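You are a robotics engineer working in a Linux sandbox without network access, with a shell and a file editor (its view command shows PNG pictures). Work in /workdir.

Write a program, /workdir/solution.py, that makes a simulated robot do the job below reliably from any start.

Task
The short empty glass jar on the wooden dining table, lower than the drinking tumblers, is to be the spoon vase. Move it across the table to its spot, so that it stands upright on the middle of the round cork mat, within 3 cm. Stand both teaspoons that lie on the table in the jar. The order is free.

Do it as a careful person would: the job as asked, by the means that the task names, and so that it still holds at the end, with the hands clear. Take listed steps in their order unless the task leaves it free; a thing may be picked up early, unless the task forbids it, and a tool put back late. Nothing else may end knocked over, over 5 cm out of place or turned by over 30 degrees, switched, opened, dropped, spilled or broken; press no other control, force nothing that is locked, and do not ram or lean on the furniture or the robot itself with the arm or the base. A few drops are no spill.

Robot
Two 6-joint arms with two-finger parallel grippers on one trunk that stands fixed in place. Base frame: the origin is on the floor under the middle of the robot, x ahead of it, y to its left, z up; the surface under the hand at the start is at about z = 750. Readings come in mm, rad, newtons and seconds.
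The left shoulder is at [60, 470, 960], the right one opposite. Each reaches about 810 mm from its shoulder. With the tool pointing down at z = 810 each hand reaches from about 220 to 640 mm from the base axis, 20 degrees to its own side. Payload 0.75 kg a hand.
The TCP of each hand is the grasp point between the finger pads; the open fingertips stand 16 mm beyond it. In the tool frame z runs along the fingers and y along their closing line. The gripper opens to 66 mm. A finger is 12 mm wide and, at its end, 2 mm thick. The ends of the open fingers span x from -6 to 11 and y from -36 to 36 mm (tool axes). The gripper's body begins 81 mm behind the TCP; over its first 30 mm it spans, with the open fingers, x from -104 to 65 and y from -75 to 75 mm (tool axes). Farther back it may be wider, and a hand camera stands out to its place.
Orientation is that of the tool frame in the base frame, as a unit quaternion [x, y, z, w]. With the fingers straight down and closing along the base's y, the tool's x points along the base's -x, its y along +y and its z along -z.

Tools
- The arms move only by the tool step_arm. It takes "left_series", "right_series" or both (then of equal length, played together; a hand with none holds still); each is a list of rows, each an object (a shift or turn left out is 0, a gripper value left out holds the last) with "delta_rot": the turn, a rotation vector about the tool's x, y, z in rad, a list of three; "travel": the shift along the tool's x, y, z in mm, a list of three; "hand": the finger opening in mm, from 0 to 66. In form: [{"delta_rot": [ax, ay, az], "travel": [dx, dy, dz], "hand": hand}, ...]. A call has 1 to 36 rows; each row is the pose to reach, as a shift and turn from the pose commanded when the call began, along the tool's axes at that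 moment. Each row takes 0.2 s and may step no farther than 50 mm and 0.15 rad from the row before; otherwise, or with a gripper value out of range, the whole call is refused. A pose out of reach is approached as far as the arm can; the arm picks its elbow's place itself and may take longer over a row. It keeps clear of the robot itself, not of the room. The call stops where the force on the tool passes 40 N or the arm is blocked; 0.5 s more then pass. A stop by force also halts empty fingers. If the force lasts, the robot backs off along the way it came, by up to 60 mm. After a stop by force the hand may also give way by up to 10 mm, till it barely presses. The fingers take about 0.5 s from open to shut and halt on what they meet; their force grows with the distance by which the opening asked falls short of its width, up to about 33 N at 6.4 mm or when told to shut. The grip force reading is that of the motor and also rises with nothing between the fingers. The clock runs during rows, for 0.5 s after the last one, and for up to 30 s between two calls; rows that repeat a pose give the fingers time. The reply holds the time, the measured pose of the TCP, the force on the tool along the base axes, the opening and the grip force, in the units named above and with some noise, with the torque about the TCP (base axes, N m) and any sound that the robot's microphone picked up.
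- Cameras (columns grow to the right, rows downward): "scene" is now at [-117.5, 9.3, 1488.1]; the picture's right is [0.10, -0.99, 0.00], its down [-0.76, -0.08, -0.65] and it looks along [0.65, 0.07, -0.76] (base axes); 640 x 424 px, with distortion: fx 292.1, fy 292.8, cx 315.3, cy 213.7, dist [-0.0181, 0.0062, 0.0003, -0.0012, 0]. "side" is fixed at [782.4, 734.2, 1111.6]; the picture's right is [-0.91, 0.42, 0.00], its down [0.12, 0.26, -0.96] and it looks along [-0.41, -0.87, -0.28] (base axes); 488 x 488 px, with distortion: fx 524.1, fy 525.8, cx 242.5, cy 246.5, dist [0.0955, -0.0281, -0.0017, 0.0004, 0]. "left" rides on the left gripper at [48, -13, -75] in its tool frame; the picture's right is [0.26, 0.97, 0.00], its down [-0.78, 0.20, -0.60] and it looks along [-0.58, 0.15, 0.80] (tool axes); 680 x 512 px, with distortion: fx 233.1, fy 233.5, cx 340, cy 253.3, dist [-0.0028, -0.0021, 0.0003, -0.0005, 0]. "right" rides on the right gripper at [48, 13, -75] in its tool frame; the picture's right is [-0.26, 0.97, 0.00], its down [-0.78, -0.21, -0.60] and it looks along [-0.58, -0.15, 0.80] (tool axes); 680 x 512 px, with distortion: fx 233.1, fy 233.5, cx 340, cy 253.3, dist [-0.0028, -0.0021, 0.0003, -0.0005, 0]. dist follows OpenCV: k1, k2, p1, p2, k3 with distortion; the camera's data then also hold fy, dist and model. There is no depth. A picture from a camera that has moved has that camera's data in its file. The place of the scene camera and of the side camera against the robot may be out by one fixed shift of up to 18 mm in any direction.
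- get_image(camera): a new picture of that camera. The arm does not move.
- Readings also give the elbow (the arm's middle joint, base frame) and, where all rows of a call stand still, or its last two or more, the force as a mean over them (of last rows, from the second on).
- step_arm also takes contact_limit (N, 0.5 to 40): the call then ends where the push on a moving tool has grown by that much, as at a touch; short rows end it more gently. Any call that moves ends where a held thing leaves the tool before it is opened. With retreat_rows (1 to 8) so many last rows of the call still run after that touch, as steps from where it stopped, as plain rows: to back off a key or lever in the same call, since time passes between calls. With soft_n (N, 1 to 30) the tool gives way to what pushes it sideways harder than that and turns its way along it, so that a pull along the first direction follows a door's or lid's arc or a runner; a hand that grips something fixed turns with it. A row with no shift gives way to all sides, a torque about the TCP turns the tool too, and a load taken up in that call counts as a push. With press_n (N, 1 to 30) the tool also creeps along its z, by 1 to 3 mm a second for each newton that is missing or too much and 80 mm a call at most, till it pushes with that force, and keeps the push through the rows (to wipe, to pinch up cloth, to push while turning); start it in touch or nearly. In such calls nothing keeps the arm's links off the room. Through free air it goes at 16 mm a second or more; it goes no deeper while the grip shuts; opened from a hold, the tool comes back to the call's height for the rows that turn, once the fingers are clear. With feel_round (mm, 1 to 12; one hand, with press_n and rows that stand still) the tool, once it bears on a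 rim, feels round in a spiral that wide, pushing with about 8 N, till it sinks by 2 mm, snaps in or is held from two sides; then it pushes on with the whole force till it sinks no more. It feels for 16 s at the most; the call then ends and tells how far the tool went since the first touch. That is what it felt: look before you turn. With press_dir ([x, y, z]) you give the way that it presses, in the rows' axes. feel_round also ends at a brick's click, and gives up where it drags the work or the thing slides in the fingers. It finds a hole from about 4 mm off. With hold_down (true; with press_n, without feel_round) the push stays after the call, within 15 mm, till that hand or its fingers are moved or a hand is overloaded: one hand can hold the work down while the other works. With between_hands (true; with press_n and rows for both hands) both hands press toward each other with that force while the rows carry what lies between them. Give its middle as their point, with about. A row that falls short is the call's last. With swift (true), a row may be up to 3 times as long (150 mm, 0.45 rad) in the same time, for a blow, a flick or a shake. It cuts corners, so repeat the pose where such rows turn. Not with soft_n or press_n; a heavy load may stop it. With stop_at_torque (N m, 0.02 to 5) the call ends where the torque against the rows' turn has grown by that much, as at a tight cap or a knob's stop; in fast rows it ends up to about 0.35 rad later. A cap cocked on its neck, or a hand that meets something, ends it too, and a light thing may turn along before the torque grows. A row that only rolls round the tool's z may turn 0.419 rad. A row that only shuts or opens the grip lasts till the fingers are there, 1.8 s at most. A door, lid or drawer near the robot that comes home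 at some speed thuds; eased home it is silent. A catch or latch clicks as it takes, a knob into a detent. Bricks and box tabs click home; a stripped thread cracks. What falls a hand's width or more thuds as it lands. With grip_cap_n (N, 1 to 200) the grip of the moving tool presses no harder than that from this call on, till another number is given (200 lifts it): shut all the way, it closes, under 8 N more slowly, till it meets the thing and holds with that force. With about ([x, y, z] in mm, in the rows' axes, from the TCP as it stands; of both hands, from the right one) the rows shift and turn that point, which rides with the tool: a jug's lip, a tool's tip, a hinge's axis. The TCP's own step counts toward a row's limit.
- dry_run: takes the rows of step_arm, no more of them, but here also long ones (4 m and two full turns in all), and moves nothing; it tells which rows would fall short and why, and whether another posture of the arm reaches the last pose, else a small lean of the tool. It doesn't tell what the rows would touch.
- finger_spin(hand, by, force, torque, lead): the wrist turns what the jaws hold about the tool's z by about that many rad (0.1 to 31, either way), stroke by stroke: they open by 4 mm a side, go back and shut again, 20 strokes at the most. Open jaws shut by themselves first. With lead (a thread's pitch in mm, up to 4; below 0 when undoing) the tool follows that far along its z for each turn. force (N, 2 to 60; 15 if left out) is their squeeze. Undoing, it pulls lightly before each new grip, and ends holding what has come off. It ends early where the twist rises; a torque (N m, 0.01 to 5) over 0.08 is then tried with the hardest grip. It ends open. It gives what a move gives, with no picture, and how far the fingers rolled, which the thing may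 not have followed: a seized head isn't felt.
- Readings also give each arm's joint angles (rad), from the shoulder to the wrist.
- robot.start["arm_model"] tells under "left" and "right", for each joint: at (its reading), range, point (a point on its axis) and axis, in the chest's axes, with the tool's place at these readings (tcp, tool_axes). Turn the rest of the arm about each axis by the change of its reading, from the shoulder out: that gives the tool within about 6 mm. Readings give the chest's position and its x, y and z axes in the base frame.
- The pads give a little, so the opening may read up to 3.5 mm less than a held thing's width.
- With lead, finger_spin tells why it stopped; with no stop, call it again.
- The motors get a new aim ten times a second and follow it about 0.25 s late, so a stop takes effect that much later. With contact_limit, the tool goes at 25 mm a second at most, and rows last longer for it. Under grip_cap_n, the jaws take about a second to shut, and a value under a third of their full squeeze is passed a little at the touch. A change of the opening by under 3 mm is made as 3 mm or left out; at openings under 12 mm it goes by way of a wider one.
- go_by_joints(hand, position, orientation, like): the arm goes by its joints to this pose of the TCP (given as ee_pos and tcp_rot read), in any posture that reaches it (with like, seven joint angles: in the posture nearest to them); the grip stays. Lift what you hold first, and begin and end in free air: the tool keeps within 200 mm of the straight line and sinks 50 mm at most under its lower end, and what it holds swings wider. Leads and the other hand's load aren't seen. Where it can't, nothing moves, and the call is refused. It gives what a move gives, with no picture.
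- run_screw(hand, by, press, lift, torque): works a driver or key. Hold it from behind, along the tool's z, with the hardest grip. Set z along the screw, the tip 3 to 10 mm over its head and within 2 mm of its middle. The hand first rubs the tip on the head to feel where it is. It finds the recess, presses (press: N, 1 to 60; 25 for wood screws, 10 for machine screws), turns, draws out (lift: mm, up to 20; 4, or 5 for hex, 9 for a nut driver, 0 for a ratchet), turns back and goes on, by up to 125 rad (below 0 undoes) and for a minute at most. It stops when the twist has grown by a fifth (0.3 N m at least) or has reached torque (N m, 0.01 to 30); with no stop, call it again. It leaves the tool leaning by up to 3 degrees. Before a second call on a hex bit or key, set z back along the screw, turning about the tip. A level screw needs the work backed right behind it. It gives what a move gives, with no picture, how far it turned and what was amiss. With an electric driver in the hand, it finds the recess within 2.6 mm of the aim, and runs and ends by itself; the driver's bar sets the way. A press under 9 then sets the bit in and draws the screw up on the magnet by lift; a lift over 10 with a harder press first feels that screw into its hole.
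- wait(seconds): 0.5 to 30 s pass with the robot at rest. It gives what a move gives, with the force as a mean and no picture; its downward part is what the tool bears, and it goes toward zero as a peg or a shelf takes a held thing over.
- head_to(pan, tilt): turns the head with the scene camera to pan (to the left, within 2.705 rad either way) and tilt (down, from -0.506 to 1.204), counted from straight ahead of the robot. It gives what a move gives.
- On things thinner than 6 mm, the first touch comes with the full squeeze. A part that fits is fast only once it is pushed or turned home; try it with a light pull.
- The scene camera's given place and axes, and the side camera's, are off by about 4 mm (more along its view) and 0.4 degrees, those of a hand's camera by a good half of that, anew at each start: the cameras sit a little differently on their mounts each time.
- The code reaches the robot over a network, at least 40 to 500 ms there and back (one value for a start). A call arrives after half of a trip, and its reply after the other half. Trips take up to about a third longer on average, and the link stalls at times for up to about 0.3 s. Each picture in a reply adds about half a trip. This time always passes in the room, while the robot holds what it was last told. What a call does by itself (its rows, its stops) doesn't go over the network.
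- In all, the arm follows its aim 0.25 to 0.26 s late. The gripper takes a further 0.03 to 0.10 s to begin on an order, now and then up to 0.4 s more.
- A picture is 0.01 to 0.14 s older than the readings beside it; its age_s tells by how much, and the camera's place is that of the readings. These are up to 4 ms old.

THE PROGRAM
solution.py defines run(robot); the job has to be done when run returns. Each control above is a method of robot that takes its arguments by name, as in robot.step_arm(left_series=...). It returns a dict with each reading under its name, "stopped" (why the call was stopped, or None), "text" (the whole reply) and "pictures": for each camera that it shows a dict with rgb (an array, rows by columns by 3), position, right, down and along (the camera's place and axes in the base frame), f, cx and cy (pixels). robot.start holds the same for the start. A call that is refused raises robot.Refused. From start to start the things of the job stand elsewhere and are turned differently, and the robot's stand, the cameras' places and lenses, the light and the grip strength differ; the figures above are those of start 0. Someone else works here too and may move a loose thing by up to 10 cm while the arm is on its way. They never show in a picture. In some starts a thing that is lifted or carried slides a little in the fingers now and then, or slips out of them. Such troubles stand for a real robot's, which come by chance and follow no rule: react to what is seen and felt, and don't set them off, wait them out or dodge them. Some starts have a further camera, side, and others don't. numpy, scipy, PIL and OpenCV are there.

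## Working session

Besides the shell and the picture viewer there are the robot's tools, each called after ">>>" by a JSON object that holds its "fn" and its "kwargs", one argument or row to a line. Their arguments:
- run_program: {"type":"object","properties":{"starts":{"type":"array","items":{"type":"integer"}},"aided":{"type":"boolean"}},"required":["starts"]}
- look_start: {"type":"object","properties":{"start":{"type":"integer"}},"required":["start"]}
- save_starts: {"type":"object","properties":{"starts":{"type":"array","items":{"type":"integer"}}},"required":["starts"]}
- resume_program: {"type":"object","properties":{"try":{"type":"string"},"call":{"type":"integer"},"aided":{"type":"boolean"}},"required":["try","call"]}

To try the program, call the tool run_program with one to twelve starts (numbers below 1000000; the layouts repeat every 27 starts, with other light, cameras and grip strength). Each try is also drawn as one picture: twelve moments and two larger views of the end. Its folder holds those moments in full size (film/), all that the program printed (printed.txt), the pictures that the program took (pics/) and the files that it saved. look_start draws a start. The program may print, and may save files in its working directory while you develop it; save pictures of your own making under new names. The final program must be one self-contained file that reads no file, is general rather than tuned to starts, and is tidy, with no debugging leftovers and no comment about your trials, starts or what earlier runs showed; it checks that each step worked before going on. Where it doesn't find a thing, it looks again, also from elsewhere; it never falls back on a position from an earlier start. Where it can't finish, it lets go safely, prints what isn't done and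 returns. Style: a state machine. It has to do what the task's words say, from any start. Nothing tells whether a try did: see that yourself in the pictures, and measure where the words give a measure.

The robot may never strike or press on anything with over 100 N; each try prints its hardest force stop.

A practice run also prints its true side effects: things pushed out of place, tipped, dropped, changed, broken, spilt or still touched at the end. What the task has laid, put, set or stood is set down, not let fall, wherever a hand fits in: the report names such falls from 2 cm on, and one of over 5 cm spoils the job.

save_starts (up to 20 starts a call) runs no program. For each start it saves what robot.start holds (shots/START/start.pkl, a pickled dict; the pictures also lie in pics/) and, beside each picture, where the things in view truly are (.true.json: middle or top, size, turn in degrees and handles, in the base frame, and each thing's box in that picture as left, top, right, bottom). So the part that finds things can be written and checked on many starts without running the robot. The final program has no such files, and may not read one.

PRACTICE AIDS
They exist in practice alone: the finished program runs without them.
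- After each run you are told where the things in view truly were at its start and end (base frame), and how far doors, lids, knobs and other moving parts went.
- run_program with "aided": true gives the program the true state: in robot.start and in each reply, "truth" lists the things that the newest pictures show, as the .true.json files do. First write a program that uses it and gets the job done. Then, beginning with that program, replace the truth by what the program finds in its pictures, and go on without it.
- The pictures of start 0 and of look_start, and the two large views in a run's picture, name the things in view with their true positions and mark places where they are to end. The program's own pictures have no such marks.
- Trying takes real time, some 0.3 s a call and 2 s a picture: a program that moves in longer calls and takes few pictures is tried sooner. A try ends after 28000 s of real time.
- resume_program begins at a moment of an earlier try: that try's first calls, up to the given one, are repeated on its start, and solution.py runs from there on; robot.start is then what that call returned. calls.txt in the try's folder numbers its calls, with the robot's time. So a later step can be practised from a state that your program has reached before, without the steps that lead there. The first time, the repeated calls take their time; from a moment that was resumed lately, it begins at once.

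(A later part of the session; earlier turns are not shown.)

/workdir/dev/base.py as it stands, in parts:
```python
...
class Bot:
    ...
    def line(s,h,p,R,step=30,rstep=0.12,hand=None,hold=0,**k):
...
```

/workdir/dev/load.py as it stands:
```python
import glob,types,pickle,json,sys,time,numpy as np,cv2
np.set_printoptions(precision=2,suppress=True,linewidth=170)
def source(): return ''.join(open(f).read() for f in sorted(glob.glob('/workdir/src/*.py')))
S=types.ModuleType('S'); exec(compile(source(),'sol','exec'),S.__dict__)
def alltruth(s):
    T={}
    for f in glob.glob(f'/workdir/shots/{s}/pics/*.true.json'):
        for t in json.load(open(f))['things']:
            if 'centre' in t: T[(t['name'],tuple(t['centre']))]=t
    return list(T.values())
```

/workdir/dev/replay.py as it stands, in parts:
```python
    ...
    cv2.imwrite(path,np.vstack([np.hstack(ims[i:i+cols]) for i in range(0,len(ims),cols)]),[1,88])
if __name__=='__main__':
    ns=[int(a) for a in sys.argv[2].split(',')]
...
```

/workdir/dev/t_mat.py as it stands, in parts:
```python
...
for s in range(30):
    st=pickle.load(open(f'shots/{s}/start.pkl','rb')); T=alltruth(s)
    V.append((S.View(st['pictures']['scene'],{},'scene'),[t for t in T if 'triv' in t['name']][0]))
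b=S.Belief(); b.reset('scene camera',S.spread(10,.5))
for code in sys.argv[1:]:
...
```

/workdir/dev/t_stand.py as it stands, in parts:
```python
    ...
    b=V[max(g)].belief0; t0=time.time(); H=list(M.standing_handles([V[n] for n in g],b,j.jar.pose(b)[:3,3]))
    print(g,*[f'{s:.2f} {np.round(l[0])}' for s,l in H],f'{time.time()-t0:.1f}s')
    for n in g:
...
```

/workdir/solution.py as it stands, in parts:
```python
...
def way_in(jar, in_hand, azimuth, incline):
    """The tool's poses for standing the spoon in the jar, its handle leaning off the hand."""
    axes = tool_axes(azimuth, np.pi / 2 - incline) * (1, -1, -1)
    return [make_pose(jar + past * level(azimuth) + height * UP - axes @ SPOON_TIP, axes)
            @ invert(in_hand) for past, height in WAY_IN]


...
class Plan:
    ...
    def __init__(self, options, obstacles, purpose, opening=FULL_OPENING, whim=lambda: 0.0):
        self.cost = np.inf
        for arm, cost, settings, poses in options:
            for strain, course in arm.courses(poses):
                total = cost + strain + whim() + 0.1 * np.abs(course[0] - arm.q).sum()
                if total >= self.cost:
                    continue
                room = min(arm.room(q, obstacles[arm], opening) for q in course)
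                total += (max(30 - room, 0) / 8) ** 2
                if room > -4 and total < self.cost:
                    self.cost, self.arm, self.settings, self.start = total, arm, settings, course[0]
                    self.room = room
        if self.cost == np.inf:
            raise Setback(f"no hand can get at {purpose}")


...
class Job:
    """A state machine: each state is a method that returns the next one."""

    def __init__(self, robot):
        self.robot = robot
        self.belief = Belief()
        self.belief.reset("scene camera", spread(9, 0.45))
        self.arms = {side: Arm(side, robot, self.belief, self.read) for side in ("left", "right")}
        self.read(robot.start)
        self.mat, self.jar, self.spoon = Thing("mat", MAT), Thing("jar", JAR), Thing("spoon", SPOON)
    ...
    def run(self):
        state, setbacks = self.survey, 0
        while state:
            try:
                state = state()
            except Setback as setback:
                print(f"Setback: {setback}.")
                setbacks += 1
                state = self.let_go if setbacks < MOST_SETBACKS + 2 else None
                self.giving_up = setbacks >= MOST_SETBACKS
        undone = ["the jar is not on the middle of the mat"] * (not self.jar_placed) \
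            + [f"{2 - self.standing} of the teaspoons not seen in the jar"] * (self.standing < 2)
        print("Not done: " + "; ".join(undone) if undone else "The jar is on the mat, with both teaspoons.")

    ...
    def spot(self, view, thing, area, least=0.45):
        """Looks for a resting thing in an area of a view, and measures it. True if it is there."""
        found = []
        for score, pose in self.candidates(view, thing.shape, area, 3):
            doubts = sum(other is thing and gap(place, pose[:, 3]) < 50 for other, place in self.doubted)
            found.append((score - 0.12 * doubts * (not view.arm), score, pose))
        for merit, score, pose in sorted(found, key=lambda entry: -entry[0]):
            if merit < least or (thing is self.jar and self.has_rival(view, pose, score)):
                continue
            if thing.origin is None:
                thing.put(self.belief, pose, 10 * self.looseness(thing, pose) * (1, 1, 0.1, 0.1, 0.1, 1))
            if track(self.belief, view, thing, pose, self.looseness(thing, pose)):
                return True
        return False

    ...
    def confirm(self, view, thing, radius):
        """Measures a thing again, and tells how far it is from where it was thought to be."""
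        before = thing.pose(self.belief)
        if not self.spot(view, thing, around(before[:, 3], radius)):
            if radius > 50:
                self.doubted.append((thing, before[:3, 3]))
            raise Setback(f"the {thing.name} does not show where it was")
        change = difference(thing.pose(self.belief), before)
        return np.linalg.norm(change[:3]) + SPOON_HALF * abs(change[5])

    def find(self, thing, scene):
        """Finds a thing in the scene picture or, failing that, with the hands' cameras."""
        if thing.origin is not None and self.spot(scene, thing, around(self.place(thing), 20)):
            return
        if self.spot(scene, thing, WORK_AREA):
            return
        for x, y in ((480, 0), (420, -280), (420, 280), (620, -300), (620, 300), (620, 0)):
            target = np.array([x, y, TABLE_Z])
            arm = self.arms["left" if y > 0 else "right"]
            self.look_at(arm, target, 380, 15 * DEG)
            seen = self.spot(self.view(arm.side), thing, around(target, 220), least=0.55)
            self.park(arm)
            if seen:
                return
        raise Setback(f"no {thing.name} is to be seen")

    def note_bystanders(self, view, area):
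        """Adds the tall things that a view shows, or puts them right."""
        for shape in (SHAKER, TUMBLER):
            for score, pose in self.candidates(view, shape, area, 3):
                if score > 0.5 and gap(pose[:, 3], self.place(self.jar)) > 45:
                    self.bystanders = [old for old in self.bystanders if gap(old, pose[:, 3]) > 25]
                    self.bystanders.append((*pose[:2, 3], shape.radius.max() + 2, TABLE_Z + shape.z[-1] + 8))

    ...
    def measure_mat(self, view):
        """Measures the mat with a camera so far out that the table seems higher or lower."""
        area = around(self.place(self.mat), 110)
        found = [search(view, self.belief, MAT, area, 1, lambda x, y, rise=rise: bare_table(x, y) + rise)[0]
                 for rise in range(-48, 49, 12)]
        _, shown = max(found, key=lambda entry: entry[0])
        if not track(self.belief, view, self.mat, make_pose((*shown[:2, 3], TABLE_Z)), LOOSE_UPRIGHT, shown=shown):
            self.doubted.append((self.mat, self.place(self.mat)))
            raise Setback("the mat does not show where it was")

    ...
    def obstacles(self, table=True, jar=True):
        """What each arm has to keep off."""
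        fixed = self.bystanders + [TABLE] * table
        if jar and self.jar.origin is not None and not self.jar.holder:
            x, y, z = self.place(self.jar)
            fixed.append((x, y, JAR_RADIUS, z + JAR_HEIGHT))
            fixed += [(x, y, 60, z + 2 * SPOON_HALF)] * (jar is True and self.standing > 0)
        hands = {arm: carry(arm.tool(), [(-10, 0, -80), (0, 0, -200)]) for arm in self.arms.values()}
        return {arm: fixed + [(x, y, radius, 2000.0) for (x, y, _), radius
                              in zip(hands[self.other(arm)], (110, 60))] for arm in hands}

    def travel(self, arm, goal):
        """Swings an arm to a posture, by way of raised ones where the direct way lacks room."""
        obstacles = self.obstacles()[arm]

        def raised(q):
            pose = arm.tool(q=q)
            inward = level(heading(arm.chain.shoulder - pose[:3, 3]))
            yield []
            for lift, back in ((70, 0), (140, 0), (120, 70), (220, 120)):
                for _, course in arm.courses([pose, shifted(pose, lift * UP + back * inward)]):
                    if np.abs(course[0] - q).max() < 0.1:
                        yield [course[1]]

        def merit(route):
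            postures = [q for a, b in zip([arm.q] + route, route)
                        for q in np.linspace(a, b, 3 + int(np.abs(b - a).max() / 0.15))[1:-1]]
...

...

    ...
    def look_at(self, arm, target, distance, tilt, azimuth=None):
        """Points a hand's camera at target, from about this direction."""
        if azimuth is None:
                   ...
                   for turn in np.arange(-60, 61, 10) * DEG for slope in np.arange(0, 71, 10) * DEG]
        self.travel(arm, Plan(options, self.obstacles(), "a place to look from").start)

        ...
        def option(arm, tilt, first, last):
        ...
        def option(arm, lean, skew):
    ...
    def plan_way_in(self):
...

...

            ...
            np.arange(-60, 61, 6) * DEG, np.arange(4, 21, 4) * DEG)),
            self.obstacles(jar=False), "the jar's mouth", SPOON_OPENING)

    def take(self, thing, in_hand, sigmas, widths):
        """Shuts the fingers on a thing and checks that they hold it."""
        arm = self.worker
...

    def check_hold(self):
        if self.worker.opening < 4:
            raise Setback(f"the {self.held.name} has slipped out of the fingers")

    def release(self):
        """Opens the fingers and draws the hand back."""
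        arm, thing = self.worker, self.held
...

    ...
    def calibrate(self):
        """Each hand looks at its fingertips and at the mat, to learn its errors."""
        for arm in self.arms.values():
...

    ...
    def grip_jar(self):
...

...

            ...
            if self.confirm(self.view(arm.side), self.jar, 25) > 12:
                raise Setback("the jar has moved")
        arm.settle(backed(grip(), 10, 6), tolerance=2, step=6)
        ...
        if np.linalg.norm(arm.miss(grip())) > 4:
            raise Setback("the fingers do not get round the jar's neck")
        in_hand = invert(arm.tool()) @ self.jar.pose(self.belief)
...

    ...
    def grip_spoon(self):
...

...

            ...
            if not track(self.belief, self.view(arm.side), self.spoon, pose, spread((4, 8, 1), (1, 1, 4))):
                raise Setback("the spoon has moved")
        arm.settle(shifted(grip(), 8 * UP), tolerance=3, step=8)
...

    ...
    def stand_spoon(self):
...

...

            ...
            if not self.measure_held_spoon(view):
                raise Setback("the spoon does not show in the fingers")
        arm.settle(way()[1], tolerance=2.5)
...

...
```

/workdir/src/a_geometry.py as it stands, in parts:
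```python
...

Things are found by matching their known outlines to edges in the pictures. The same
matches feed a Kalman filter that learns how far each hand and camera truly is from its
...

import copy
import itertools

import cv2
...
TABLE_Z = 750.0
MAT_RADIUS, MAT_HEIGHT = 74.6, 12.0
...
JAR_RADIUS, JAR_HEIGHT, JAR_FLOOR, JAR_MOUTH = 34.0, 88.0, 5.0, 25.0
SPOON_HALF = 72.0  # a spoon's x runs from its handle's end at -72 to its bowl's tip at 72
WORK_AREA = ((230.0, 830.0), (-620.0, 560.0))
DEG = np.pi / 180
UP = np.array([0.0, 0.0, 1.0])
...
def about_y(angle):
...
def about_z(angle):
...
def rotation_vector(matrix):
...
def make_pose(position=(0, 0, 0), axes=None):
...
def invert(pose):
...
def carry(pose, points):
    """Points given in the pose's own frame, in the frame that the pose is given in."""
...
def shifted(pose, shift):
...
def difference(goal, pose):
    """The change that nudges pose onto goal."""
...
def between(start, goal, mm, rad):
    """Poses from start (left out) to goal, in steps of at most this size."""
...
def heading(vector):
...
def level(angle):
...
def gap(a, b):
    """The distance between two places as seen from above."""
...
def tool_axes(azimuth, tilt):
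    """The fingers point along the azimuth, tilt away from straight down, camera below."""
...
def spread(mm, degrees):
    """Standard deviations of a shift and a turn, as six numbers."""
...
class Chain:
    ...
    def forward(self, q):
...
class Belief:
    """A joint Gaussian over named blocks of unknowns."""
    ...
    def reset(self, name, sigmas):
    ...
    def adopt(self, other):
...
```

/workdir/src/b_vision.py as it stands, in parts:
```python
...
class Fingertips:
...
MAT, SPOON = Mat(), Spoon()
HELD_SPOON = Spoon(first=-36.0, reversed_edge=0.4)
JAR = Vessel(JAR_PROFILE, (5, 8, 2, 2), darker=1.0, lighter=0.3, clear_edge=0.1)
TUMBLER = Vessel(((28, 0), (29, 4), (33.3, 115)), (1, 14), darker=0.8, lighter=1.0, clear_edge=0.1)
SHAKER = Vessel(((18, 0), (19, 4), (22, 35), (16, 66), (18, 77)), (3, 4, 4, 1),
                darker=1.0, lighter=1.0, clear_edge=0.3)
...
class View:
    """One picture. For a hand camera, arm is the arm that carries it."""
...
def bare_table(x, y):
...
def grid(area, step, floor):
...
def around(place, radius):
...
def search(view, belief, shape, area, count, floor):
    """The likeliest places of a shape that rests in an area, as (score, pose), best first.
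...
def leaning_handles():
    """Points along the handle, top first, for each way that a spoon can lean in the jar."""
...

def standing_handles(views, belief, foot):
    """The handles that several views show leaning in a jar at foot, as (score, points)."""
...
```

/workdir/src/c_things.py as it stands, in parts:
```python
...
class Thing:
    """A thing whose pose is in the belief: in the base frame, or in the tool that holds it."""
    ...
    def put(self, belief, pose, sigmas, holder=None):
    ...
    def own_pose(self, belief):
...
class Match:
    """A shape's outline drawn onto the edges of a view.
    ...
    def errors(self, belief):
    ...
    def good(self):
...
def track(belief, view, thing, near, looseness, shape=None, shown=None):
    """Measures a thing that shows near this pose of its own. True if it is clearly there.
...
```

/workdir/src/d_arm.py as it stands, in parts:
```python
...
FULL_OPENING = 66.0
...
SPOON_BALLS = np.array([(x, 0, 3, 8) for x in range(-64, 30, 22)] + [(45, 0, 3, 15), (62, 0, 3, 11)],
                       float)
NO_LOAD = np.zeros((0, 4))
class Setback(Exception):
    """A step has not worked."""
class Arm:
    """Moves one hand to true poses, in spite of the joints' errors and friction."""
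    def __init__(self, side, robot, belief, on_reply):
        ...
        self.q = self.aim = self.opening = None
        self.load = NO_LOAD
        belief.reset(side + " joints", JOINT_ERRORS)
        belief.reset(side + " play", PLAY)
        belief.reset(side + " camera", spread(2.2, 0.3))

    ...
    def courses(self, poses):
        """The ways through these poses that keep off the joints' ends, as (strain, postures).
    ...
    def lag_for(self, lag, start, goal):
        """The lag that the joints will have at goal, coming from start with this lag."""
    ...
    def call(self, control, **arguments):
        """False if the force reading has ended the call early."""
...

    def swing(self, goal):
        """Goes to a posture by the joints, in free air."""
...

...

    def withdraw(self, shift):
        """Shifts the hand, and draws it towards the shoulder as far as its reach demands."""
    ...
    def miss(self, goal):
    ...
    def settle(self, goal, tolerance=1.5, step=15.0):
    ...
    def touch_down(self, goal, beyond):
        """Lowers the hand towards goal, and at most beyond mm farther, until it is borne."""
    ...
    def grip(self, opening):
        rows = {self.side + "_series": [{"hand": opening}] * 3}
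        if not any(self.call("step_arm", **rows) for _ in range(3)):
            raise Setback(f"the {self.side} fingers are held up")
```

```bash
cd /workdir && cp -r src src_v1 && python3 - <<'E'
p='src/a_geometry.py'; s=open(p).read()
s=s.replace("import copy\nimport itertools\n","import collections\nimport copy\nimport functools\nimport itertools\n")
open(p,'w').write(s)

p='src/b_vision.py'; s=open(p).read()
i=s.index("def standing_handles")
s=s[:i]+'''def clearest_bars(bars, least):
    """The indices of the lines that show in several views at once, one for each bar."""
    while True:
        scores = np.mean([support.mean(1) for _, support, _ in bars], 0)
        best = np.argmax(scores)
        if scores[best] < least:
            return
        yield best
        for pixels, support, half in bars:
            support *= np.linalg.norm(pixels[:, :, None] - pixels[best], axis=-1).min(-1) > half
'''
open(p,'w').write(s)

p='src/d_arm.py'; s=open(p).read()
s=s.replace('''        self.load = NO_LOAD
''','''        self.load = NO_LOAD
        self.trail = []  # the postures that the arm has come by since it last shut its fingers
''')
a=s.index("    def swing(self, goal):"); b=s.index("    def withdraw(self, shift):")
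s=s[:a]+'''    def aim_at(self, aim):
        """Gives the joints an aim outright; all other moves only add to the last one."""
        pose = self.chain.forward(aim)
        if self.call("go_by_joints", hand=self.side, position=pose[:3, 3].tolist(),
                     orientation=Rotation.from_matrix(pose[:3, :3]).as_quat().tolist(),
                     like=np.insert(aim, 2, 0.0).tolist()):
            self.aim = aim

    def follow(self, way):
        """Goes through the postures that way() gives, and on from where a force stops it."""
        if not self.trail or np.abs(self.q - self.trail[-1]).max() > 0.04:
            self.trail.append(self.q)
        if not any(self.play(way()) for _ in range(3)):
            raise Setback(f"the {self.side} arm is held up")
        if np.abs(self.q - self.aim).max() > 0.15:
            self.aim_at(self.aim)

    def play(self, postures):
        q, lag, aims = self.q, self.q - self.aim, [self.chain.forward(self.aim)]
        for posture in postures:
            lag = self.lag_for(lag, q, posture)
            q = np.where(np.abs(posture - q) > 0.001, posture, q)
            aims += between(aims[-1], self.chain.forward(q - lag), 48.0, 0.14)
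        for first in range(0, len(aims) - 1, 35):
            rows = [{"travel": row[:3, 3].tolist(), "delta_rot": rotation_vector(row[:3, :3]).tolist()}
                    for row in invert(aims[first]) @ np.array(aims[first + 1:first + 36])]
            if not self.call("step_arm", **{self.side + "_series": rows + rows[-1:]}):
                return False
        self.aim = q - lag
        return True

    def swing(self, goal):
        """Goes to a posture with all joints turning evenly, and eases in and out."""
        def way():
            poses = [self.chain.forward(q) for q in np.linspace(self.q, goal, 11)]
            steps = np.abs([difference(b, a) for a, b in zip(poses, poses[1:])])
            count = 3 + int(12 * max(np.linalg.norm(steps[:, :3], axis=1).max() / 45,
                                     np.linalg.norm(steps[:, 3:], axis=1).max() / 0.13,
                                     np.abs(goal - self.q).max() / 1.3))
            speeds = np.minimum(np.minimum(np.arange(1, count + 1), np.arange(count, 0, -1)), 3)
            return self.q + np.outer(np.cumsum(speeds) / speeds.sum(), goal - self.q)

        self.follow(way)

    def move(self, goal, step=15.0):
        """Goes to a pose on a straight line, step mm to a row."""
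        def way():
            course = [self.q]
            for pose in between(self.tool(), goal, step, 0.08):
                postures = self.postures(pose)
                if not postures:
                    raise Setback(f"the {self.side} arm cannot reach that far")
                course.append(min(postures, key=lambda q: np.abs(q - course[-1]).max()))
            return course[1:]

        self.follow(way)

'''+s[b:]
s=s.replace('''        rows = {self.side + "_series": [{"hand": opening}] * 3}
''','''        rows = {self.side + "_series": [{"hand": opening}] * 3}
        self.trail = []
''')
s=s.replace("since it last shut its fingers","since its fingers last moved")
open(p,'w').write(s)
E
cat > src/e_plans.py <<'E'


# -------------------------------------------------------------------------------- plans

CAMERA, SIGHT = np.array([48.0, 0, -75]), np.array([-0.12, 0, 0.99])  # the view past the fingers
TIP, TIP_HALF = np.array([4.2, 0, 16]), 4.9  # the middle and half the length of a fingertip's edge
NECK_FOOT = 74.5  # the fingers keep above the jar's shoulder
CARRY_HEIGHT = 32.0
SPOON_OPENING = 40.0
SPOON_TIP = np.array([SPOON_HALF, 0, 3.5])
# The way of a spoon's tip into the jar: (past the jar's axis, above its foot). It ends on the
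# near side of the floor, which leaves room for another spoon to lean across the middle.
WAY_IN = ((-8, JAR_HEIGHT + 85), (-8, JAR_HEIGHT + 14), (-10, 58), (-17, JAR_FLOOR + 4))

Plan = collections.namedtuple("Plan", "cost arm settings start")


def outlook(target, axes, distance):
    """The tool's pose, with these axes, from which its camera sees target at this distance."""
    return make_pose(target - axes @ (CAMERA + distance * SIGHT), axes)


def backed(pose, back, up):
    """The pose drawn back along the fingers, though never downwards, and raised."""
    x, y, z = -back * pose[:3, 2]
    return shifted(pose, (x, y, max(z, 0) + up))


def neck_grip(foot, azimuth, tilt):
    """The tool's pose for holding the jar, which stands at foot, by its neck."""
    axes = tool_axes(azimuth, tilt)
    tip = foot + NECK_FOOT * UP + np.sin(tilt) * (8 * level(azimuth) + TIP_HALF * UP)
    return make_pose(tip - axes @ TIP, axes)


def handle_grip(spoon, hold, lean, roll, skew=0.0):
    """The tool's pose for pinching a lying spoon at x = hold, leaning towards its bowl.

    With no roll the camera is on the bowl's side, with half a turn on the other.
    """
    axes = tool_axes(heading(spoon[:, 0]) + np.pi + skew, -lean) @ about_z(roll)
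    tip = carry(spoon, (hold, 0, 0)) + TIP_HALF * abs(np.sin(lean)) * UP
    return make_pose(tip - axes @ TIP, axes)


def way_in(jar, in_hand, azimuth, incline):
    """The tool's poses for standing the spoon in the jar, its handle leaning off the hand."""
    axes = tool_axes(azimuth, np.pi / 2 - incline) * (1, -1, -1)
    return [make_pose(jar + past * level(azimuth) + height * UP - axes @ SPOON_TIP, axes)
            @ invert(in_hand) for past, height in WAY_IN]


def jar_route(start, goal, obstacles):
    """Places along a short way that keeps the jar clear, with one bend at the most."""
    x, y, radius, _ = np.array(obstacles, float).reshape(-1, 4).T[..., None]

    def cost(bend):
        way = np.vstack([np.linspace(start, bend, 20), np.linspace(bend, goal, 21)[1:]])
        room = np.hypot(way[:, 0] - x, way[:, 1] - y) - radius - JAR_RADIUS
        crowding = np.maximum(35 - room, 0).max(1, initial=0) ** 2 + np.maximum(15 - room, 0).sum(1)
        first, second = gap(start, bend), gap(bend, goal)
        return first + second + 0.3 * abs(first - second) + crowding.sum()

    bends = grid(around((start + goal) / 2, 240), 20, bare_table).reshape(-1, 3)
    return [start, min(bends, key=cost), goal]


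def best_plan(options, poses, obstacles, opening, sequel=lambda arm, *settings: 0.0):
    """The cheapest of the options (cost, arm, settings) whose poses are in reach and have room.

    sequel gives the cost of what has to follow an option.
    """
    best = Plan(np.inf, None, None, None)
    for cost, arm, settings in sorted(options, key=lambda option: option[0]):
        if cost >= best.cost:
            break
        for strain, course in arm.courses(poses(arm, *settings)):
            total = cost + strain + 0.1 * np.abs(course[0] - arm.q).sum()
            if total < best.cost:
                room = min(arm.room(q, obstacles[arm], opening) for q in course)
                total += (max(30 - room, 0) / 8) ** 2 if room > -4 else np.inf
            if total < best.cost:
                total += sequel(arm, *settings)
            if total < best.cost:
                best = Plan(total, arm, settings, course[0])
    return best
E
cat > src/f_job.py <<'E'


# ---------------------------------------------------------------------------------- job

TABLE = (500.0, 0.0, 5000.0, TABLE_Z + 22)  # with the flat things on it
LOOSE_UPRIGHT = spread((40, 40, 0.4), (0.3, 0.3, 0))
LOOSE_LYING = spread((40, 40, 0.4), (0.5, 0.3, 30))
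LOOSE_PROPPED = spread((40, 40, 7), (8, 6, 30))
LOOSE_IN_HAND = spread((10, 1.5, 14), (8, 15, 3))
LEANING_HANDLES = leaning_handles()
ON_THE_MIDDLE = 18.0
MOST_SETBACKS, MOST_REPEATS = 16, 5


def degrees(first, last, step):
    return np.arange(first, last + 1, step) * DEG


class Job:
    """A state machine: each state is a method that returns the next one."""

    def __init__(self, robot):
        self.robot = robot
        self.belief = Belief()
        self.belief.reset("scene camera", spread(9, 0.45))
        self.arms = {side: Arm(side, robot, self.belief, self.read) for side in ("left", "right")}
        self.read(robot.start)
        self.mat, self.jar, self.spoon = Thing("mat", MAT), Thing("jar", JAR), Thing("spoon", SPOON)
        self.bystanders = []  # upright cylinders: x, y, radius, top
        self.handles = []  # points along each spoon that stands in the jar, from the jar's foot
        self.doubted = []  # (thing, place) where a closer look showed no such thing
        self.setbacks = []
        self.calibrated = self.jar_placed = False
        self.counted = True
        self.worker = self.held = self.picked_at = self.plan = None

    def run(self):
        state = self.begin
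        while state:
            try:
                state = state()
            except Setback as setback:
                print(f"Setback: {setback}.")
                self.setbacks.append(str(setback))
                state = self.let_go if self.patience() > -2 else None
        undone = []
        if not self.jar_placed:
            undone.append("the jar is not on the middle of the mat")
        if len(self.handles) < 2:
            undone.append(f"only {len(self.handles)} of the 2 teaspoons seen standing in the jar")
        print("Not done: " + "; ".join(undone) if undone else "The jar is on the mat, with both teaspoons.")

    def repeats(self):
        """How often the last setback had happened before."""
        return self.setbacks[:-1].count(self.setbacks[-1]) if self.setbacks else 0

    def patience(self):
        """How many more setbacks may be tried again."""
        most_repeated = max(collections.Counter(self.setbacks).values(), default=0)
        return min(MOST_SETBACKS - len(self.setbacks), MOST_REPEATS - most_repeated)

    # ---- seeing

    def read(self, reply):
        for arm in self.arms.values():
            arm.read(reply)

    def picture(self, camera):
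        return self.robot.get_image(camera=camera)["pictures"][camera]

    def view(self, camera):
        return View(self.picture(camera), self.arms, camera)

    def place(self, thing):
        return thing.pose(self.belief)[:3, 3]

    def floor(self, x, y):
        middle = self.place(self.mat)
        return TABLE_Z + MAT_HEIGHT * (np.hypot(x - middle[0], y - middle[1]) < MAT_RADIUS - 15)

    def candidates(self, view, shape, area, count):
        return search(view, self.belief, shape, area, count, bare_table if shape is MAT else self.floor)

    def looseness(self, thing, pose):
        if thing is not self.spoon:
            return LOOSE_UPRIGHT
        ends = carry(pose, [(x, 0, 0) for x in (-SPOON_HALF, 0, SPOON_HALF)])
        on_mat = min(gap(end, self.place(self.mat)) for end in ends) < MAT_RADIUS
        return LOOSE_PROPPED if on_mat else LOOSE_LYING

    def spot(self, view, thing, area, least=0.45, near=None):
        """Looks for a resting thing in an area of a view, and measures it. True if it is there.

        Of several that show clearly, it takes the one closest to near.
        """
        def merit(score, pose):
            doubts = sum(other is thing and gap(place, pose[:, 3]) < 50 for other, place in self.doubted)
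            score -= 0.12 * doubts * (not view.arm)
            return score if near is None or score < 0.62 else 2 - gap(near, pose[:, 3]) / 1000

        for score, pose in sorted(self.candidates(view, thing.shape, area, 3), key=lambda found: -merit(*found)):
            if merit(score, pose) < least or self.is_something_else(view, thing, pose, score):
                continue
            if thing.origin is None:
                thing.put(self.belief, pose, 10 * self.looseness(thing, pose) * (1, 1, 0.1, 0.1, 0.1, 1))
            if track(self.belief, view, thing, pose, self.looseness(thing, pose)):
                return True
        return False

    def is_something_else(self, view, thing, pose, score):
        """Whether a "jar" looks more like a shaker or a tumbler, or a "spoon" is one in the jar."""
        if thing is self.jar:
            return any(self.candidates(view, shape, around(pose[:, 3], 20), 1)[0][0] > score + 0.05
                       for shape in (SHAKER, TUMBLER))
        if thing is self.spoon:
            to_camera = invert(view.pose(self.belief))
            middle = view.pixels(carry(to_camera, pose[:3, 3]))
            shown = [view.pixels(carry(to_camera, self.place(self.jar) + line)) for line in self.handles]
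            return any(np.linalg.norm(pixels - middle, axis=1).min() < 5 for pixels in shown)
        return False

    def confirm(self, view, thing, radius):
        """Measures a thing again, and tells how far it is from where it was thought to be."""
        before = thing.pose(self.belief)
        if not self.spot(view, thing, around(before[:, 3], radius), near=before[:, 3]):
            if radius > 50:
                self.doubted.append((thing, before[:3, 3]))
            raise Setback(f"the {thing.name} does not show where it was")
        change = difference(thing.pose(self.belief), before)
        return np.linalg.norm(change[:3]) + SPOON_HALF * abs(change[5])

    def find(self, thing, scene, near=None):
        """Finds a thing in the scene picture or, failing that, with the hands' cameras."""
        if near is None and thing.origin is not None and self.spot(scene, thing, around(self.place(thing), 20)):
            return
        if self.spot(scene, thing, WORK_AREA, near=near):
            return
        for x, y in ((480, 0), (420, -280), (420, 280), (620, -300), (620, 300), (620, 0)):
            target = np.array([x, y, TABLE_Z])
            arm = self.arms["left" if y > 0 else "right"]
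            self.look_at(arm, target, 380, 15 * DEG)
            seen = self.spot(self.view(arm.side), thing, around(target, 220), least=0.55)
            self.park(arm)
            if seen:
                return
        raise Setback(f"no {thing.name} is to be seen")

    def note_bystanders(self, view, area):
        """Adds the tall things that a view shows, or puts them right."""
        for shape in (SHAKER, TUMBLER):
            for score, pose in self.candidates(view, shape, area, 3):
                if score > 0.5 and gap(pose[:, 3], self.place(self.jar)) > 45:
                    self.bystanders = [old for old in self.bystanders if gap(old, pose[:, 3]) > 25]
                    self.bystanders.append((*pose[:2, 3], shape.radius.max() + 2, TABLE_Z + shape.z[-1] + 8))

    def measure_mount(self, view):
        def relative(state):
            return invert(view.pose(state)) @ view.arm.tool(state)

        match = Match(view, Fingertips(view.arm.opening), relative(self.belief), relative,
                      {view.name + " camera"}, self.belief, reaches=(12, 5, 2))
        if match.good():
            self.belief.adopt(match.belief)

    def measure_mat(self, view):
        """Measures the mat with a camera so far out that the table seems higher or lower."""
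        area = around(self.place(self.mat), 110)
        found = [search(view, self.belief, MAT, area, 1, lambda x, y, rise=rise: bare_table(x, y) + rise)[0]
                 for rise in range(-48, 49, 12)]
        _, shown = max(found, key=lambda entry: entry[0])
        if not track(self.belief, view, self.mat, make_pose((*shown[:2, 3], TABLE_Z)), LOOSE_UPRIGHT, shown=shown):
            self.doubted.append((self.mat, self.place(self.mat)))
            raise Setback("the mat does not show where it was")

    def measure_held_spoon(self, view):
        """Looks for the spoon wherever it can have slid or turned in the fingers."""
        held = self.spoon.own_pose(self.belief)
        poses = np.array([make_pose(TIP + depth * UP, about_y(turn) @ about_z(swing)) @ make_pose(-TIP)
                          @ held @ make_pose((slide, 0, 0))
                          for turn in degrees(-36, 36, 2) for swing in degrees(-6, 6, 2)
                          for slide in range(-15, 16, 3) for depth in (-3, 0, 3)])
        tool = self.spoon.holder.tool()
        scores = view.scores(HELD_SPOON, invert(view.pose(self.belief)) @ tool @ poses, 3.0)
        return scores.max() > 0.4 and track(self.belief, view, self.spoon, poses[np.argmax(scores)],
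                                            LOOSE_IN_HAND, HELD_SPOON)

    # ---- planning

    def other(self, arm):
        return self.arms["left" if arm.side == "right" else "right"]

    def obstacles(self, table=True, jar=True):
        """What each arm has to keep off."""
        fixed = self.bystanders + [TABLE] * table
        if self.jar.origin is not None and not self.jar.holder:
            foot = self.place(self.jar)
            fixed += [(*foot[:2], JAR_RADIUS, foot[2] + JAR_HEIGHT)] * jar
            fixed += [(x, y, 9, z + 6) for line in self.handles for x, y, z in foot + line[:7:3]]
        hands = {arm: carry(arm.tool(), [(-10, 0, -80), (0, 0, -200)]) for arm in self.arms.values()}
        return {arm: fixed + [(x, y, radius, 2000.0) for (x, y, _), radius
                              in zip(hands[self.other(arm)], (110, 60))] for arm in hands}

    def choose(self, purpose, options, *arguments):
        """The best plan; the more often a setback has come, the more it differs from the last."""
        dice = np.random.default_rng(len(self.setbacks))
        whim = 1.5 * self.repeats()
        plan = best_plan([(cost + whim * dice.random(), *rest) for cost, *rest in options], *arguments)
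        if not plan.arm:
            raise Setback(f"no hand can get at {purpose}")
        return plan

    def plan_jar(self):
        start, goal = self.place(self.jar), self.place(self.mat) + MAT_HEIGHT * UP
        route = [np.r_[place[:2], TABLE_Z + CARRY_HEIGHT] for place in jar_route(start, goal, self.bystanders)]

        def poses(_, tilt, azimuths, route):
            grip, down = neck_grip(start, azimuths[0], tilt), neck_grip(goal, azimuths[2], tilt)
            carried = [neck_grip(place, azimuth, tilt) for place, azimuth in zip(route, azimuths)]
            way = [pose for a, b in zip(carried, carried[1:]) for pose in between(a, b, 70, 1)]
            return [outlook(start + 50 * UP, grip[:3, :3], 260), backed(grip, 25, 15), grip, *way,
                    down, backed(down, 60, 50)]

        options = [(((tilt - 30 * DEG) / 0.3) ** 2 + first**2 + last**2, arm,
                    (tilt, [heading(place - arm.chain.shoulder) + turn
                            for place, turn in zip(route, (first, (first + last) / 2, last))], route))
                   for arm in self.arms.values() for tilt in degrees(10, 73, 7)
                   for first in degrees(-75, 75, 15) for last in degrees(-30, 30, 30)]
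        return self.choose("the jar", options, poses, self.obstacles(table=False, jar=False), FULL_OPENING)

    def ways_in(self, arm, in_hand):
        """What best_plan needs to choose how this arm stands a spoon, held so, in the jar."""
        jar = self.place(self.jar)

        def poses(_, azimuth, incline):
            way = way_in(jar, in_hand, azimuth, incline)
            return way + [backed(way[-1], 70, 25)]

        options = [((turn / 0.6) ** 2 + ((incline - 12 * DEG) / 0.1) ** 2, arm,
                    (heading(jar - arm.chain.shoulder) + turn, incline))
                   for turn in degrees(-72, 72, 6) for incline in degrees(4, 24, 4)]
        return options, poses, self.obstacles(), SPOON_OPENING

    def plan_spoon(self):
        spoon = self.spoon.pose(self.belief)

        def poses(_, *settings):
            grip = handle_grip(spoon, *settings)
            return [outlook(spoon[:3, 3], grip[:3, :3], 260), shifted(grip, 30 * UP), grip,
                    shifted(grip, 70 * UP)]

        @functools.cache
        def standing_cost(arm, *settings):
            return best_plan(*self.ways_in(arm, invert(handle_grip(spoon, *settings)) @ spoon)).cost

        options = [(((hold + 52) / 9) ** 2 + ((lean - 8 * DEG) / 0.25) ** 2 + roll + (skew / 0.08) ** 2,
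                    arm, (hold, lean, roll, skew))
                   for arm in self.arms.values() for hold in (-52, -34) for lean in degrees(-40, 36, 4)
                   for roll in (0, np.pi) for skew in degrees(-30, 30, 6)]
        return self.choose("the spoon", options, poses, self.obstacles(table=False), SPOON_OPENING,
                           lambda arm, *settings: standing_cost(arm, *settings[:3]))

    # ---- moving

    def travel(self, arm, goal):
        """Swings an arm to a posture, by way of raised ones where the direct way lacks room."""
        obstacles = self.obstacles()[arm]

        def raised(q):
            pose = arm.tool(q=q)
            inward = level(heading(arm.chain.shoulder - pose[:3, 3]))
            yield []
            for lift, back in ((70, 0), (140, 0), (120, 70), (220, 120)):
                for _, course in arm.courses([pose, shifted(pose, lift * UP + back * inward)]):
                    if np.abs(course[0] - q).max() < 0.1:
                        yield [course[1]]

        def merit(route):
            legs = list(zip([arm.q] + route, route))
            rooms = [arm.room(q, obstacles, arm.opening, arm.load) for a, b in legs
                     for q in np.linspace(a, b, 3 + int(np.abs(b - a).max() / 0.12))[1:-1]]
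            return min(*rooms, 40) - sum(2 + np.abs(b - a).max() for a, b in legs[1:])

        routes = [[goal]]
        if merit([goal]) < 38:
            routes = [up + down + [goal] for up in raised(arm.q) for down in raised(goal)]
        for q in max(routes, key=merit):
            arm.swing(q)

    def park(self, arm):
        pose = make_pose((250, -660 * arm.chain.sign, 1000), tool_axes(-0.6 * arm.chain.sign, 0))
        goal = min(arm.courses([pose]), key=lambda entry: entry[0])[1][0]
        if np.abs(goal - arm.q).max() > 0.15:
            self.travel(arm, goal)

    def look_at(self, arm, target, distance, tilt, azimuth=None):
        """Points a hand's camera at target, from about this direction."""
        if azimuth is None:
            azimuth = heading(target - arm.chain.shoulder)
        options = [((turn / 0.3) ** 2 + ((slope - tilt) / 0.2) ** 2, arm, (azimuth + turn, slope))
                   for turn in degrees(-60, 60, 10) for slope in degrees(0, 70, 10)]
        plan = self.choose("a place to look from", options,
                           lambda _, *direction: [outlook(target, tool_axes(*direction), distance)],
                           self.obstacles(), FULL_OPENING)
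        self.travel(arm, plan.start)
        if arm.opening < FULL_OPENING - 4:
            arm.grip(FULL_OPENING)

    def take(self, thing, in_hand, sigmas, widths):
        """Shuts the fingers on a thing and checks that they hold it."""
        arm = self.worker
        arm.grip(0.0)
        if not widths[0] < arm.opening < widths[1]:
            raise Setback(f"the fingers have not shut on the {thing.name}")
        self.held, self.picked_at = thing, arm.tool()
        thing.put(self.belief, in_hand, sigmas, arm)

    def check_hold(self):
        if self.worker.opening < 4:
            raise Setback(f"the {self.held.name} has slipped out of the fingers")

    def release(self):
        """Opens the fingers and draws the hand back."""
        arm, thing = self.worker, self.held
        if thing is self.jar:
            x, y, _ = self.place(thing)
            thing.put(self.belief, make_pose((x, y, self.floor(x, y))), LOOSE_UPRIGHT * (0.1, 0.1, 1, 1, 1, 1))
        elif thing:
            thing.origin = thing.holder = None
        self.held, arm.load = None, NO_LOAD
        arm.grip(FULL_OPENING if arm.opening > SPOON_OPENING + 4 or thing is self.jar else SPOON_OPENING)
        pose = arm.tool()
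        arm.move(backed(pose, 25, 8))
        arm.withdraw(backed(pose, 45, 32)[:3, 3] - pose[:3, 3])
        self.worker = None

    # ---- states

    def begin(self):
        for arm in self.arms.values():
            arm.aim_at(arm.q)
        self.read(self.robot.head_to(pan=0.0, tilt=0.85))
        return self.survey

    def survey(self):
        """Clears the view, sees how things stand, and picks the next step."""
        for arm in sorted(self.arms.values(), key=lambda arm: arm.chain.sign * arm.tool()[1, 3]):
            self.park(arm)
        scene = self.view("scene")
        self.find(self.mat, scene)
        if not self.calibrated:
            return self.calibrate
        self.jar_placed = False
        self.find(self.jar, scene)
        self.jar_placed = gap(self.place(self.jar), self.place(self.mat)) < ON_THE_MIDDLE
        if not self.jar_placed:
            self.bystanders = []
            self.note_bystanders(scene, ((230, 950), WORK_AREA[1]))
            return self.approach_jar
        if not self.counted:
            return self.count_spoons
        if len(self.handles) >= 2:
            return None
        self.counted = False
        self.find(self.spoon, scene, near=self.place(self.jar))
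        return self.approach_spoon

    def calibrate(self):
        """Each hand looks at its fingertips and at the mat, to learn its errors."""
        for arm in self.arms.values():
            radial = heading(self.place(self.mat) - arm.chain.shoulder)
            for distance, tilt, turn in ((330, 10, 0), (280, 45, 30), (280, 45, -30)):
                self.look_at(arm, self.place(self.mat), distance, tilt * DEG, radial + turn * DEG)
                picture = self.picture(arm.side)
                self.measure_mount(View(picture, self.arms, arm.side, fingers_hide=False))
                self.measure_mat(View(picture, self.arms, arm.side))
            self.park(arm)
        self.calibrated = True
        return self.survey

    def approach_jar(self):
        plan = self.plan_jar()
        self.travel(plan.arm, plan.start)
        plan.arm.grip(FULL_OPENING)
        view = self.view(plan.arm.side)
        self.confirm(view, self.jar, 130)
        self.note_bystanders(view, around(self.place(self.jar), 220))
        self.plan = self.plan_jar()
        if self.plan.arm is not plan.arm:
            self.park(plan.arm)
        if np.abs(self.plan.start - self.plan.arm.q).max() > 0.12:
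            self.travel(self.plan.arm, self.plan.start)
        return self.grip_jar

    def grip_jar(self):
        arm = self.worker = self.plan.arm
        tilt, azimuths, _ = self.plan.settings

        def grip():
            return neck_grip(self.place(self.jar), azimuths[0], tilt)

        arm.grip(FULL_OPENING)
        for back, up in ((65, 25), (25, 15), (18, 11)):
            arm.settle(backed(grip(), back, up), tolerance=back / 8)
            if self.confirm(self.view(arm.side), self.jar, 25) > 12:
                raise Setback("the jar has moved")
        arm.settle(backed(grip(), 10, 6), tolerance=2, step=6)
        arm.settle(grip(), step=6)
        if np.linalg.norm(arm.miss(grip())) > 4:
            raise Setback("the fingers do not get round the jar's neck")
        in_hand = invert(arm.tool()) @ self.jar.pose(self.belief)
        in_hand[1, 3] = 0
        self.take(self.jar, in_hand, spread((3, 1, 3), (2, 3, 0)), (48, 61))
        return self.carry_jar

    def carry_jar(self):
        arm = self.worker
        tilt, azimuths, route = self.plan.settings
        for place, azimuth in zip(route, azimuths):
            arm.settle(neck_grip(place, azimuth, tilt), tolerance=6)
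            self.check_hold()
        return self.set_jar

    def set_jar(self):
        """Lowers the jar onto the mat, while the other hand watches."""
        arm, watcher = self.worker, self.other(self.worker)
        tilt, azimuths, _ = self.plan.settings
        self.look_at(watcher, self.place(self.mat) + 30 * UP, 330, 40 * DEG)
        self.confirm(self.view(watcher.side), self.mat, 120)
        down = neck_grip(self.place(self.mat) + MAT_HEIGHT * UP, azimuths[-1], tilt)
        arm.settle(shifted(down, (CARRY_HEIGHT - MAT_HEIGHT) * UP), tolerance=6)
        self.check_hold()
        if not arm.touch_down(down, 16):
            raise Setback("the jar does not come to rest on the mat")
        self.release()
        self.confirm(self.view(watcher.side), self.jar, 40)
        return self.survey

    def approach_spoon(self):
        plan = self.plan_spoon()
        self.travel(plan.arm, plan.start)
        plan.arm.grip(FULL_OPENING)
        view = self.view(plan.arm.side)
        moved = self.confirm(view, self.spoon, 130)
        self.note_bystanders(view, around(self.place(self.spoon), 160))
        self.plan = self.plan_spoon()
        if self.plan.arm is not plan.arm:
            self.park(plan.arm)
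        if moved > 40 or np.abs(self.plan.start - self.plan.arm.q).max() > 0.3:
            self.travel(self.plan.arm, self.plan.start)
            self.confirm(self.view(self.plan.arm.side), self.spoon, 40)
        return self.grip_spoon

    def grip_spoon(self):
        arm = self.worker = self.plan.arm

        def grip():
            return handle_grip(self.spoon.pose(self.belief), *self.plan.settings)

        arm.grip(SPOON_OPENING)
        for up in (60, 24):
            arm.settle(shifted(grip(), up * UP), tolerance=up / 8)
            pose = self.spoon.pose(self.belief)
            if not track(self.belief, self.view(arm.side), self.spoon, pose, spread((4, 8, 1), (1, 1, 4))):
                raise Setback("the spoon has moved")
        arm.settle(shifted(grip(), 8 * UP), tolerance=3, step=8)
        arm.touch_down(grip(), 14)
        spoon = self.spoon.pose(self.belief)
        lying = make_pose(spoon[:3, 3], about_z(heading(spoon[:, 0])))
        in_hand = invert(handle_grip(spoon, *self.plan.settings[:3])) @ lying
        self.take(self.spoon, in_hand, spread((3, 1, 4), (4, 4, 1.5)), (7, 19))
        arm.load = np.c_[carry(in_hand, SPOON_BALLS[:, :3]), SPOON_BALLS[:, 3]]
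        arm.withdraw(70 * UP)
        self.check_hold()
        return self.carry_spoon

    def carry_spoon(self):
        arm = self.worker
        self.plan = self.choose("the jar's mouth", *self.ways_in(arm, self.spoon.own_pose(self.belief)))
        self.travel(arm, self.plan.start)
        self.check_hold()
        return self.stand_spoon

    def stand_spoon(self):
        """Lowers the spoon into the jar, bowl first, while the other hand watches."""
        arm, watcher = self.worker, self.other(self.worker)

        def way():
            return way_in(self.place(self.jar), self.spoon.own_pose(self.belief), *self.plan.settings)

        self.look_at(watcher, self.place(self.jar) + 120 * UP, 300, 50 * DEG,
                     self.plan.settings[0] + watcher.chain.sign * 130 * DEG)
        for stage in (0, 1):
            arm.settle(way()[stage], tolerance=5)
            view = self.view(watcher.side)
            self.confirm(view, self.jar, 40)
            if not self.measure_held_spoon(view):
                raise Setback("the spoon does not show in the fingers")
            self.view("scene")
        arm.settle(way()[1], tolerance=4)
        arm.settle(way()[2], tolerance=6, step=8)
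        arm.move(way()[3], step=8)
        self.check_hold()
        self.release()
        return self.count_spoons

    def count_spoons(self):
        """Counts the handles that all three cameras see leaning in the jar."""
        bars = []
        for arm in self.arms.values():
            self.look_at(arm, self.place(self.jar) + 80 * UP, 320, 50 * DEG)
        for camera in ("left", "right", "scene"):
            view = self.view(camera)
            if view.arm:
                self.confirm(view, self.jar, 40)
                self.park(view.arm)
            bars.append(view.bars(carry(invert(view.pose(self.belief)), self.place(self.jar) + LEANING_HANDLES)))
        self.handles = LEANING_HANDLES[list(itertools.islice(clearest_bars(bars, 0.5), 2))]
        self.counted = True
        return self.survey

    def let_go(self):
        """After a setback: takes what is held back to where it came from, and frees the hand."""
        arm = self.worker
        if arm:
            self.read(self.robot.wait(seconds=1.0))
            if self.held and arm.opening > 4:
                for q in arm.trail[:0:-1]:
                    arm.swing(q)
                arm.settle(shifted(self.picked_at, 16 * UP), tolerance=6)
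                arm.touch_down(self.picked_at, 20)
            self.release()
        return self.survey if self.patience() > 0 else None


def run(robot):
    Job(robot).run()
E
cat > dev/t_plan.py <<'E'
from load import *
class R:
    class Refused(Exception): pass
def setup(s):
    R.start=pickle.load(open(f'shots/{s}/start.pkl','rb')); T=alltruth(s); j=S.Job(R); b=j.belief
    for a in j.arms.values():
        a.q=min(a.courses([S.make_pose((250,-660*a.chain.sign,1000),S.tool_axes(-.6*a.chain.sign,0))]),key=lambda e:e[0])[1][0]
    g=lambda k:[t for t in T if k in t['name']]
    j.mat.put(b,P(g('triv')[0]),np.ones(6)); j.jar.put(b,P(g('jar')[0]),np.ones(6)); j.bystanders=[(*t['centre'][:2],24,835) for t in g('shaker')]
    return j,g
P=lambda t,z=750:S.make_pose([*t['centre'][:2],z],S.about_z(np.radians(t['yaw'])))
def show(f,n=2):
    try: p=f()
    except S.Setback as e: return None,' FAIL'
    return p,f' {p.arm.side[0]} c{p.cost:.0f} '+' '.join(f'{np.ravel(x)[0]/(S.DEG if abs(np.ravel(x)[0])<7 else 1):.0f}' for x in p.settings[:n])
if __name__=='__main__':
  for s in range(int(sys.argv[1]),int(sys.argv[2])):
    j,g=setup(s); b=j.belief; t0=time.time()
    o=f'{s:2d} jar'+show(j.plan_jar)[1]; j.jar.put(b,P(g('triv')[0],762),np.ones(6))
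    for t in sorted(g('spoon'),key=lambda t:S.gap(t['centre'],j.place(j.jar))):
        j.spoon.put(b,P(t),np.ones(6)); p,x=show(j.plan_spoon,4); o+=' | spoon'+x
        if p:
            q,x=show(lambda:j.choose('in',*j.ways_in(p.arm,S.invert(S.handle_grip(P(t),*p.settings[:3]))@P(t)))); o+=' in'+x
            j.handles=[np.linspace((48,0,133),(12,0,60),14)@S.about_z(q.settings[0]).T]
    print(o,f'{time.time()-t0:.1f}s')
E
python3 dev/t_plan.py 0 27
```

```text
 0 jar r c3 45 55 | spoon r c4 -52 -4 0 0 in r c3 25 8 | spoon l c14 -52 -16 0 0 in l c7 -43 4 2.0s
 1 jar r c2 38 32 | spoon r c4 -52 -4 0 0 in r c2 26 8 | spoon l c19 -52 20 0 6 in l c13 -32 4 1.5s
 2 jar r c1 24 34 | spoon r c3 -52 -8 0 0 in r c1 50 12 | spoon l c11 -52 8 0 6 in l c7 2 4 4.5s
 3 jar r c2 24 52 | spoon r c6 -52 -4 0 0 in r c1 43 12 | spoon l c8 -52 4 0 0 in l c7 -20 4 4.1s
 4 jar r c1 24 43 | spoon r c3 -52 0 0 0 in r c2 30 12 | spoon l c7 -52 0 0 0 in l c6 -24 4 2.7s
 5 jar r c1 31 16 | spoon r c4 -52 -4 0 0 in r c2 36 12 | spoon l c7 -52 -4 0 0 in l c5 -18 4 2.2s
 6 jar r c2 24 47 | spoon l c5 -52 16 0 0 in l c4 -77 12 | spoon r c9 -52 32 0 0 in r c5 93 16 7.5s
 7 jar r c6 45 65 | spoon l c3 -52 0 0 0 in l c2 -28 12 | spoon r c7 -52 0 0 0 in r c6 30 4 2.6s
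 8 jar r c1 31 26 | spoon r c4 -52 -4 0 0 in r c2 27 12 | spoon l c11 -52 -16 0 0 in l c4 -22 4 2.0s
 9 jar r c2 31 46 | spoon r c4 -52 -4 0 0 in r c2 24 12 | spoon l c8 -52 20 0 0 in l c6 -22 4 1.2s
10 jar r c1 24 43 | spoon l c5 -52 12 0 0 in l c3 -82 12 | spoon r c9 -52 32 0 0 in r c4 87 16 2.9s
11 jar r c1 31 28 | spoon r c4 -52 0 0 0 in r c2 28 8 | spoon l c9 -52 8 0 0 in l c7 -29 4 1.7s
12 jar r c2 24 50 | spoon l c4 -52 -8 0 0 in l c2 -50 12 | spoon r c7 -52 16 0 0 in r c6 -10 8 5.5s
13 jar r c2 31 50 | spoon r c4 -52 -4 0 0 in r c2 25 12 | spoon l c6 -52 0 0 0 in l c4 -22 4 2.4s
14 jar r c1 31 14 | spoon l c5 -52 -8 0 0 in l c2 -30 12 | spoon r c5 -52 4 0 0 in r c4 18 4 2.2s
15 jar r c1 31 39 | spoon r c4 -52 -4 0 0 in r c2 31 12 | spoon l c6 -52 4 0 0 in l c5 -23 4 2.2s
16 jar r c2 31 55 | spoon l c3 -52 -4 0 0 in l c2 -37 12 | spoon r c7 -52 -8 0 0 in r c5 17 4 2.3s
17 jar r c1 31 43 | spoon r c3 -52 -4 0 0 in r c2 31 12 | spoon l c7 -52 -8 0 0 in l c5 -23 4 1.8s
18 jar r c2 31 49 | spoon l c3 -52 -4 0 0 in l c2 -35 12 | spoon r c7 -52 4 0 0 in r c5 21 4 2.7s
19 jar r c3 38 58 | spoon l c12 -52 -8 0 0 in l c8 -39 4 | spoon r c6 -52 0 0 0 in r c5 11 4 3.8s
20 jar r c6 45 64 | spoon r c26 -52 -32 0 6 in r c11 44 16 | spoon l c7 -52 -8 0 0 in l c5 -11 4 2.4s
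21 jar r c1 24 36 | spoon r c3 -52 0 0 0 in r c2 35 12 | spoon l c8 -52 16 0 0 in l c6 -13 4 2.6s
22 jar r c2 24 52 | spoon l c4 -52 -8 0 0 in l c1 -57 12 | spoon r c9 -52 8 0 0 in r c7 -6 4 7.7s
23 jar r c1 24 40 | spoon r c3 -52 -4 0 0 in r c1 43 12 | spoon l c8 -52 16 0 0 in l c6 -16 4 2.9s
24 jar r c1 24 18 | spoon l c5 -52 -12 0 0 in l c2 -53 12 | spoon r c7 -52 0 0 0 in r c6 4 4 4.2s
25 jar r c1 24 50 | spoon r c3 -52 -4 0 0 in r c2 35 12 | spoon l c7 -52 4 0 0 in l c6 -23 4 3.4s
26 jar r c1 24 31 | spoon r c3 -52 -8 0 0 in r c1 53 12 | spoon l c9 -52 -4 0 0 in l c7 -11 4 7.1s
```

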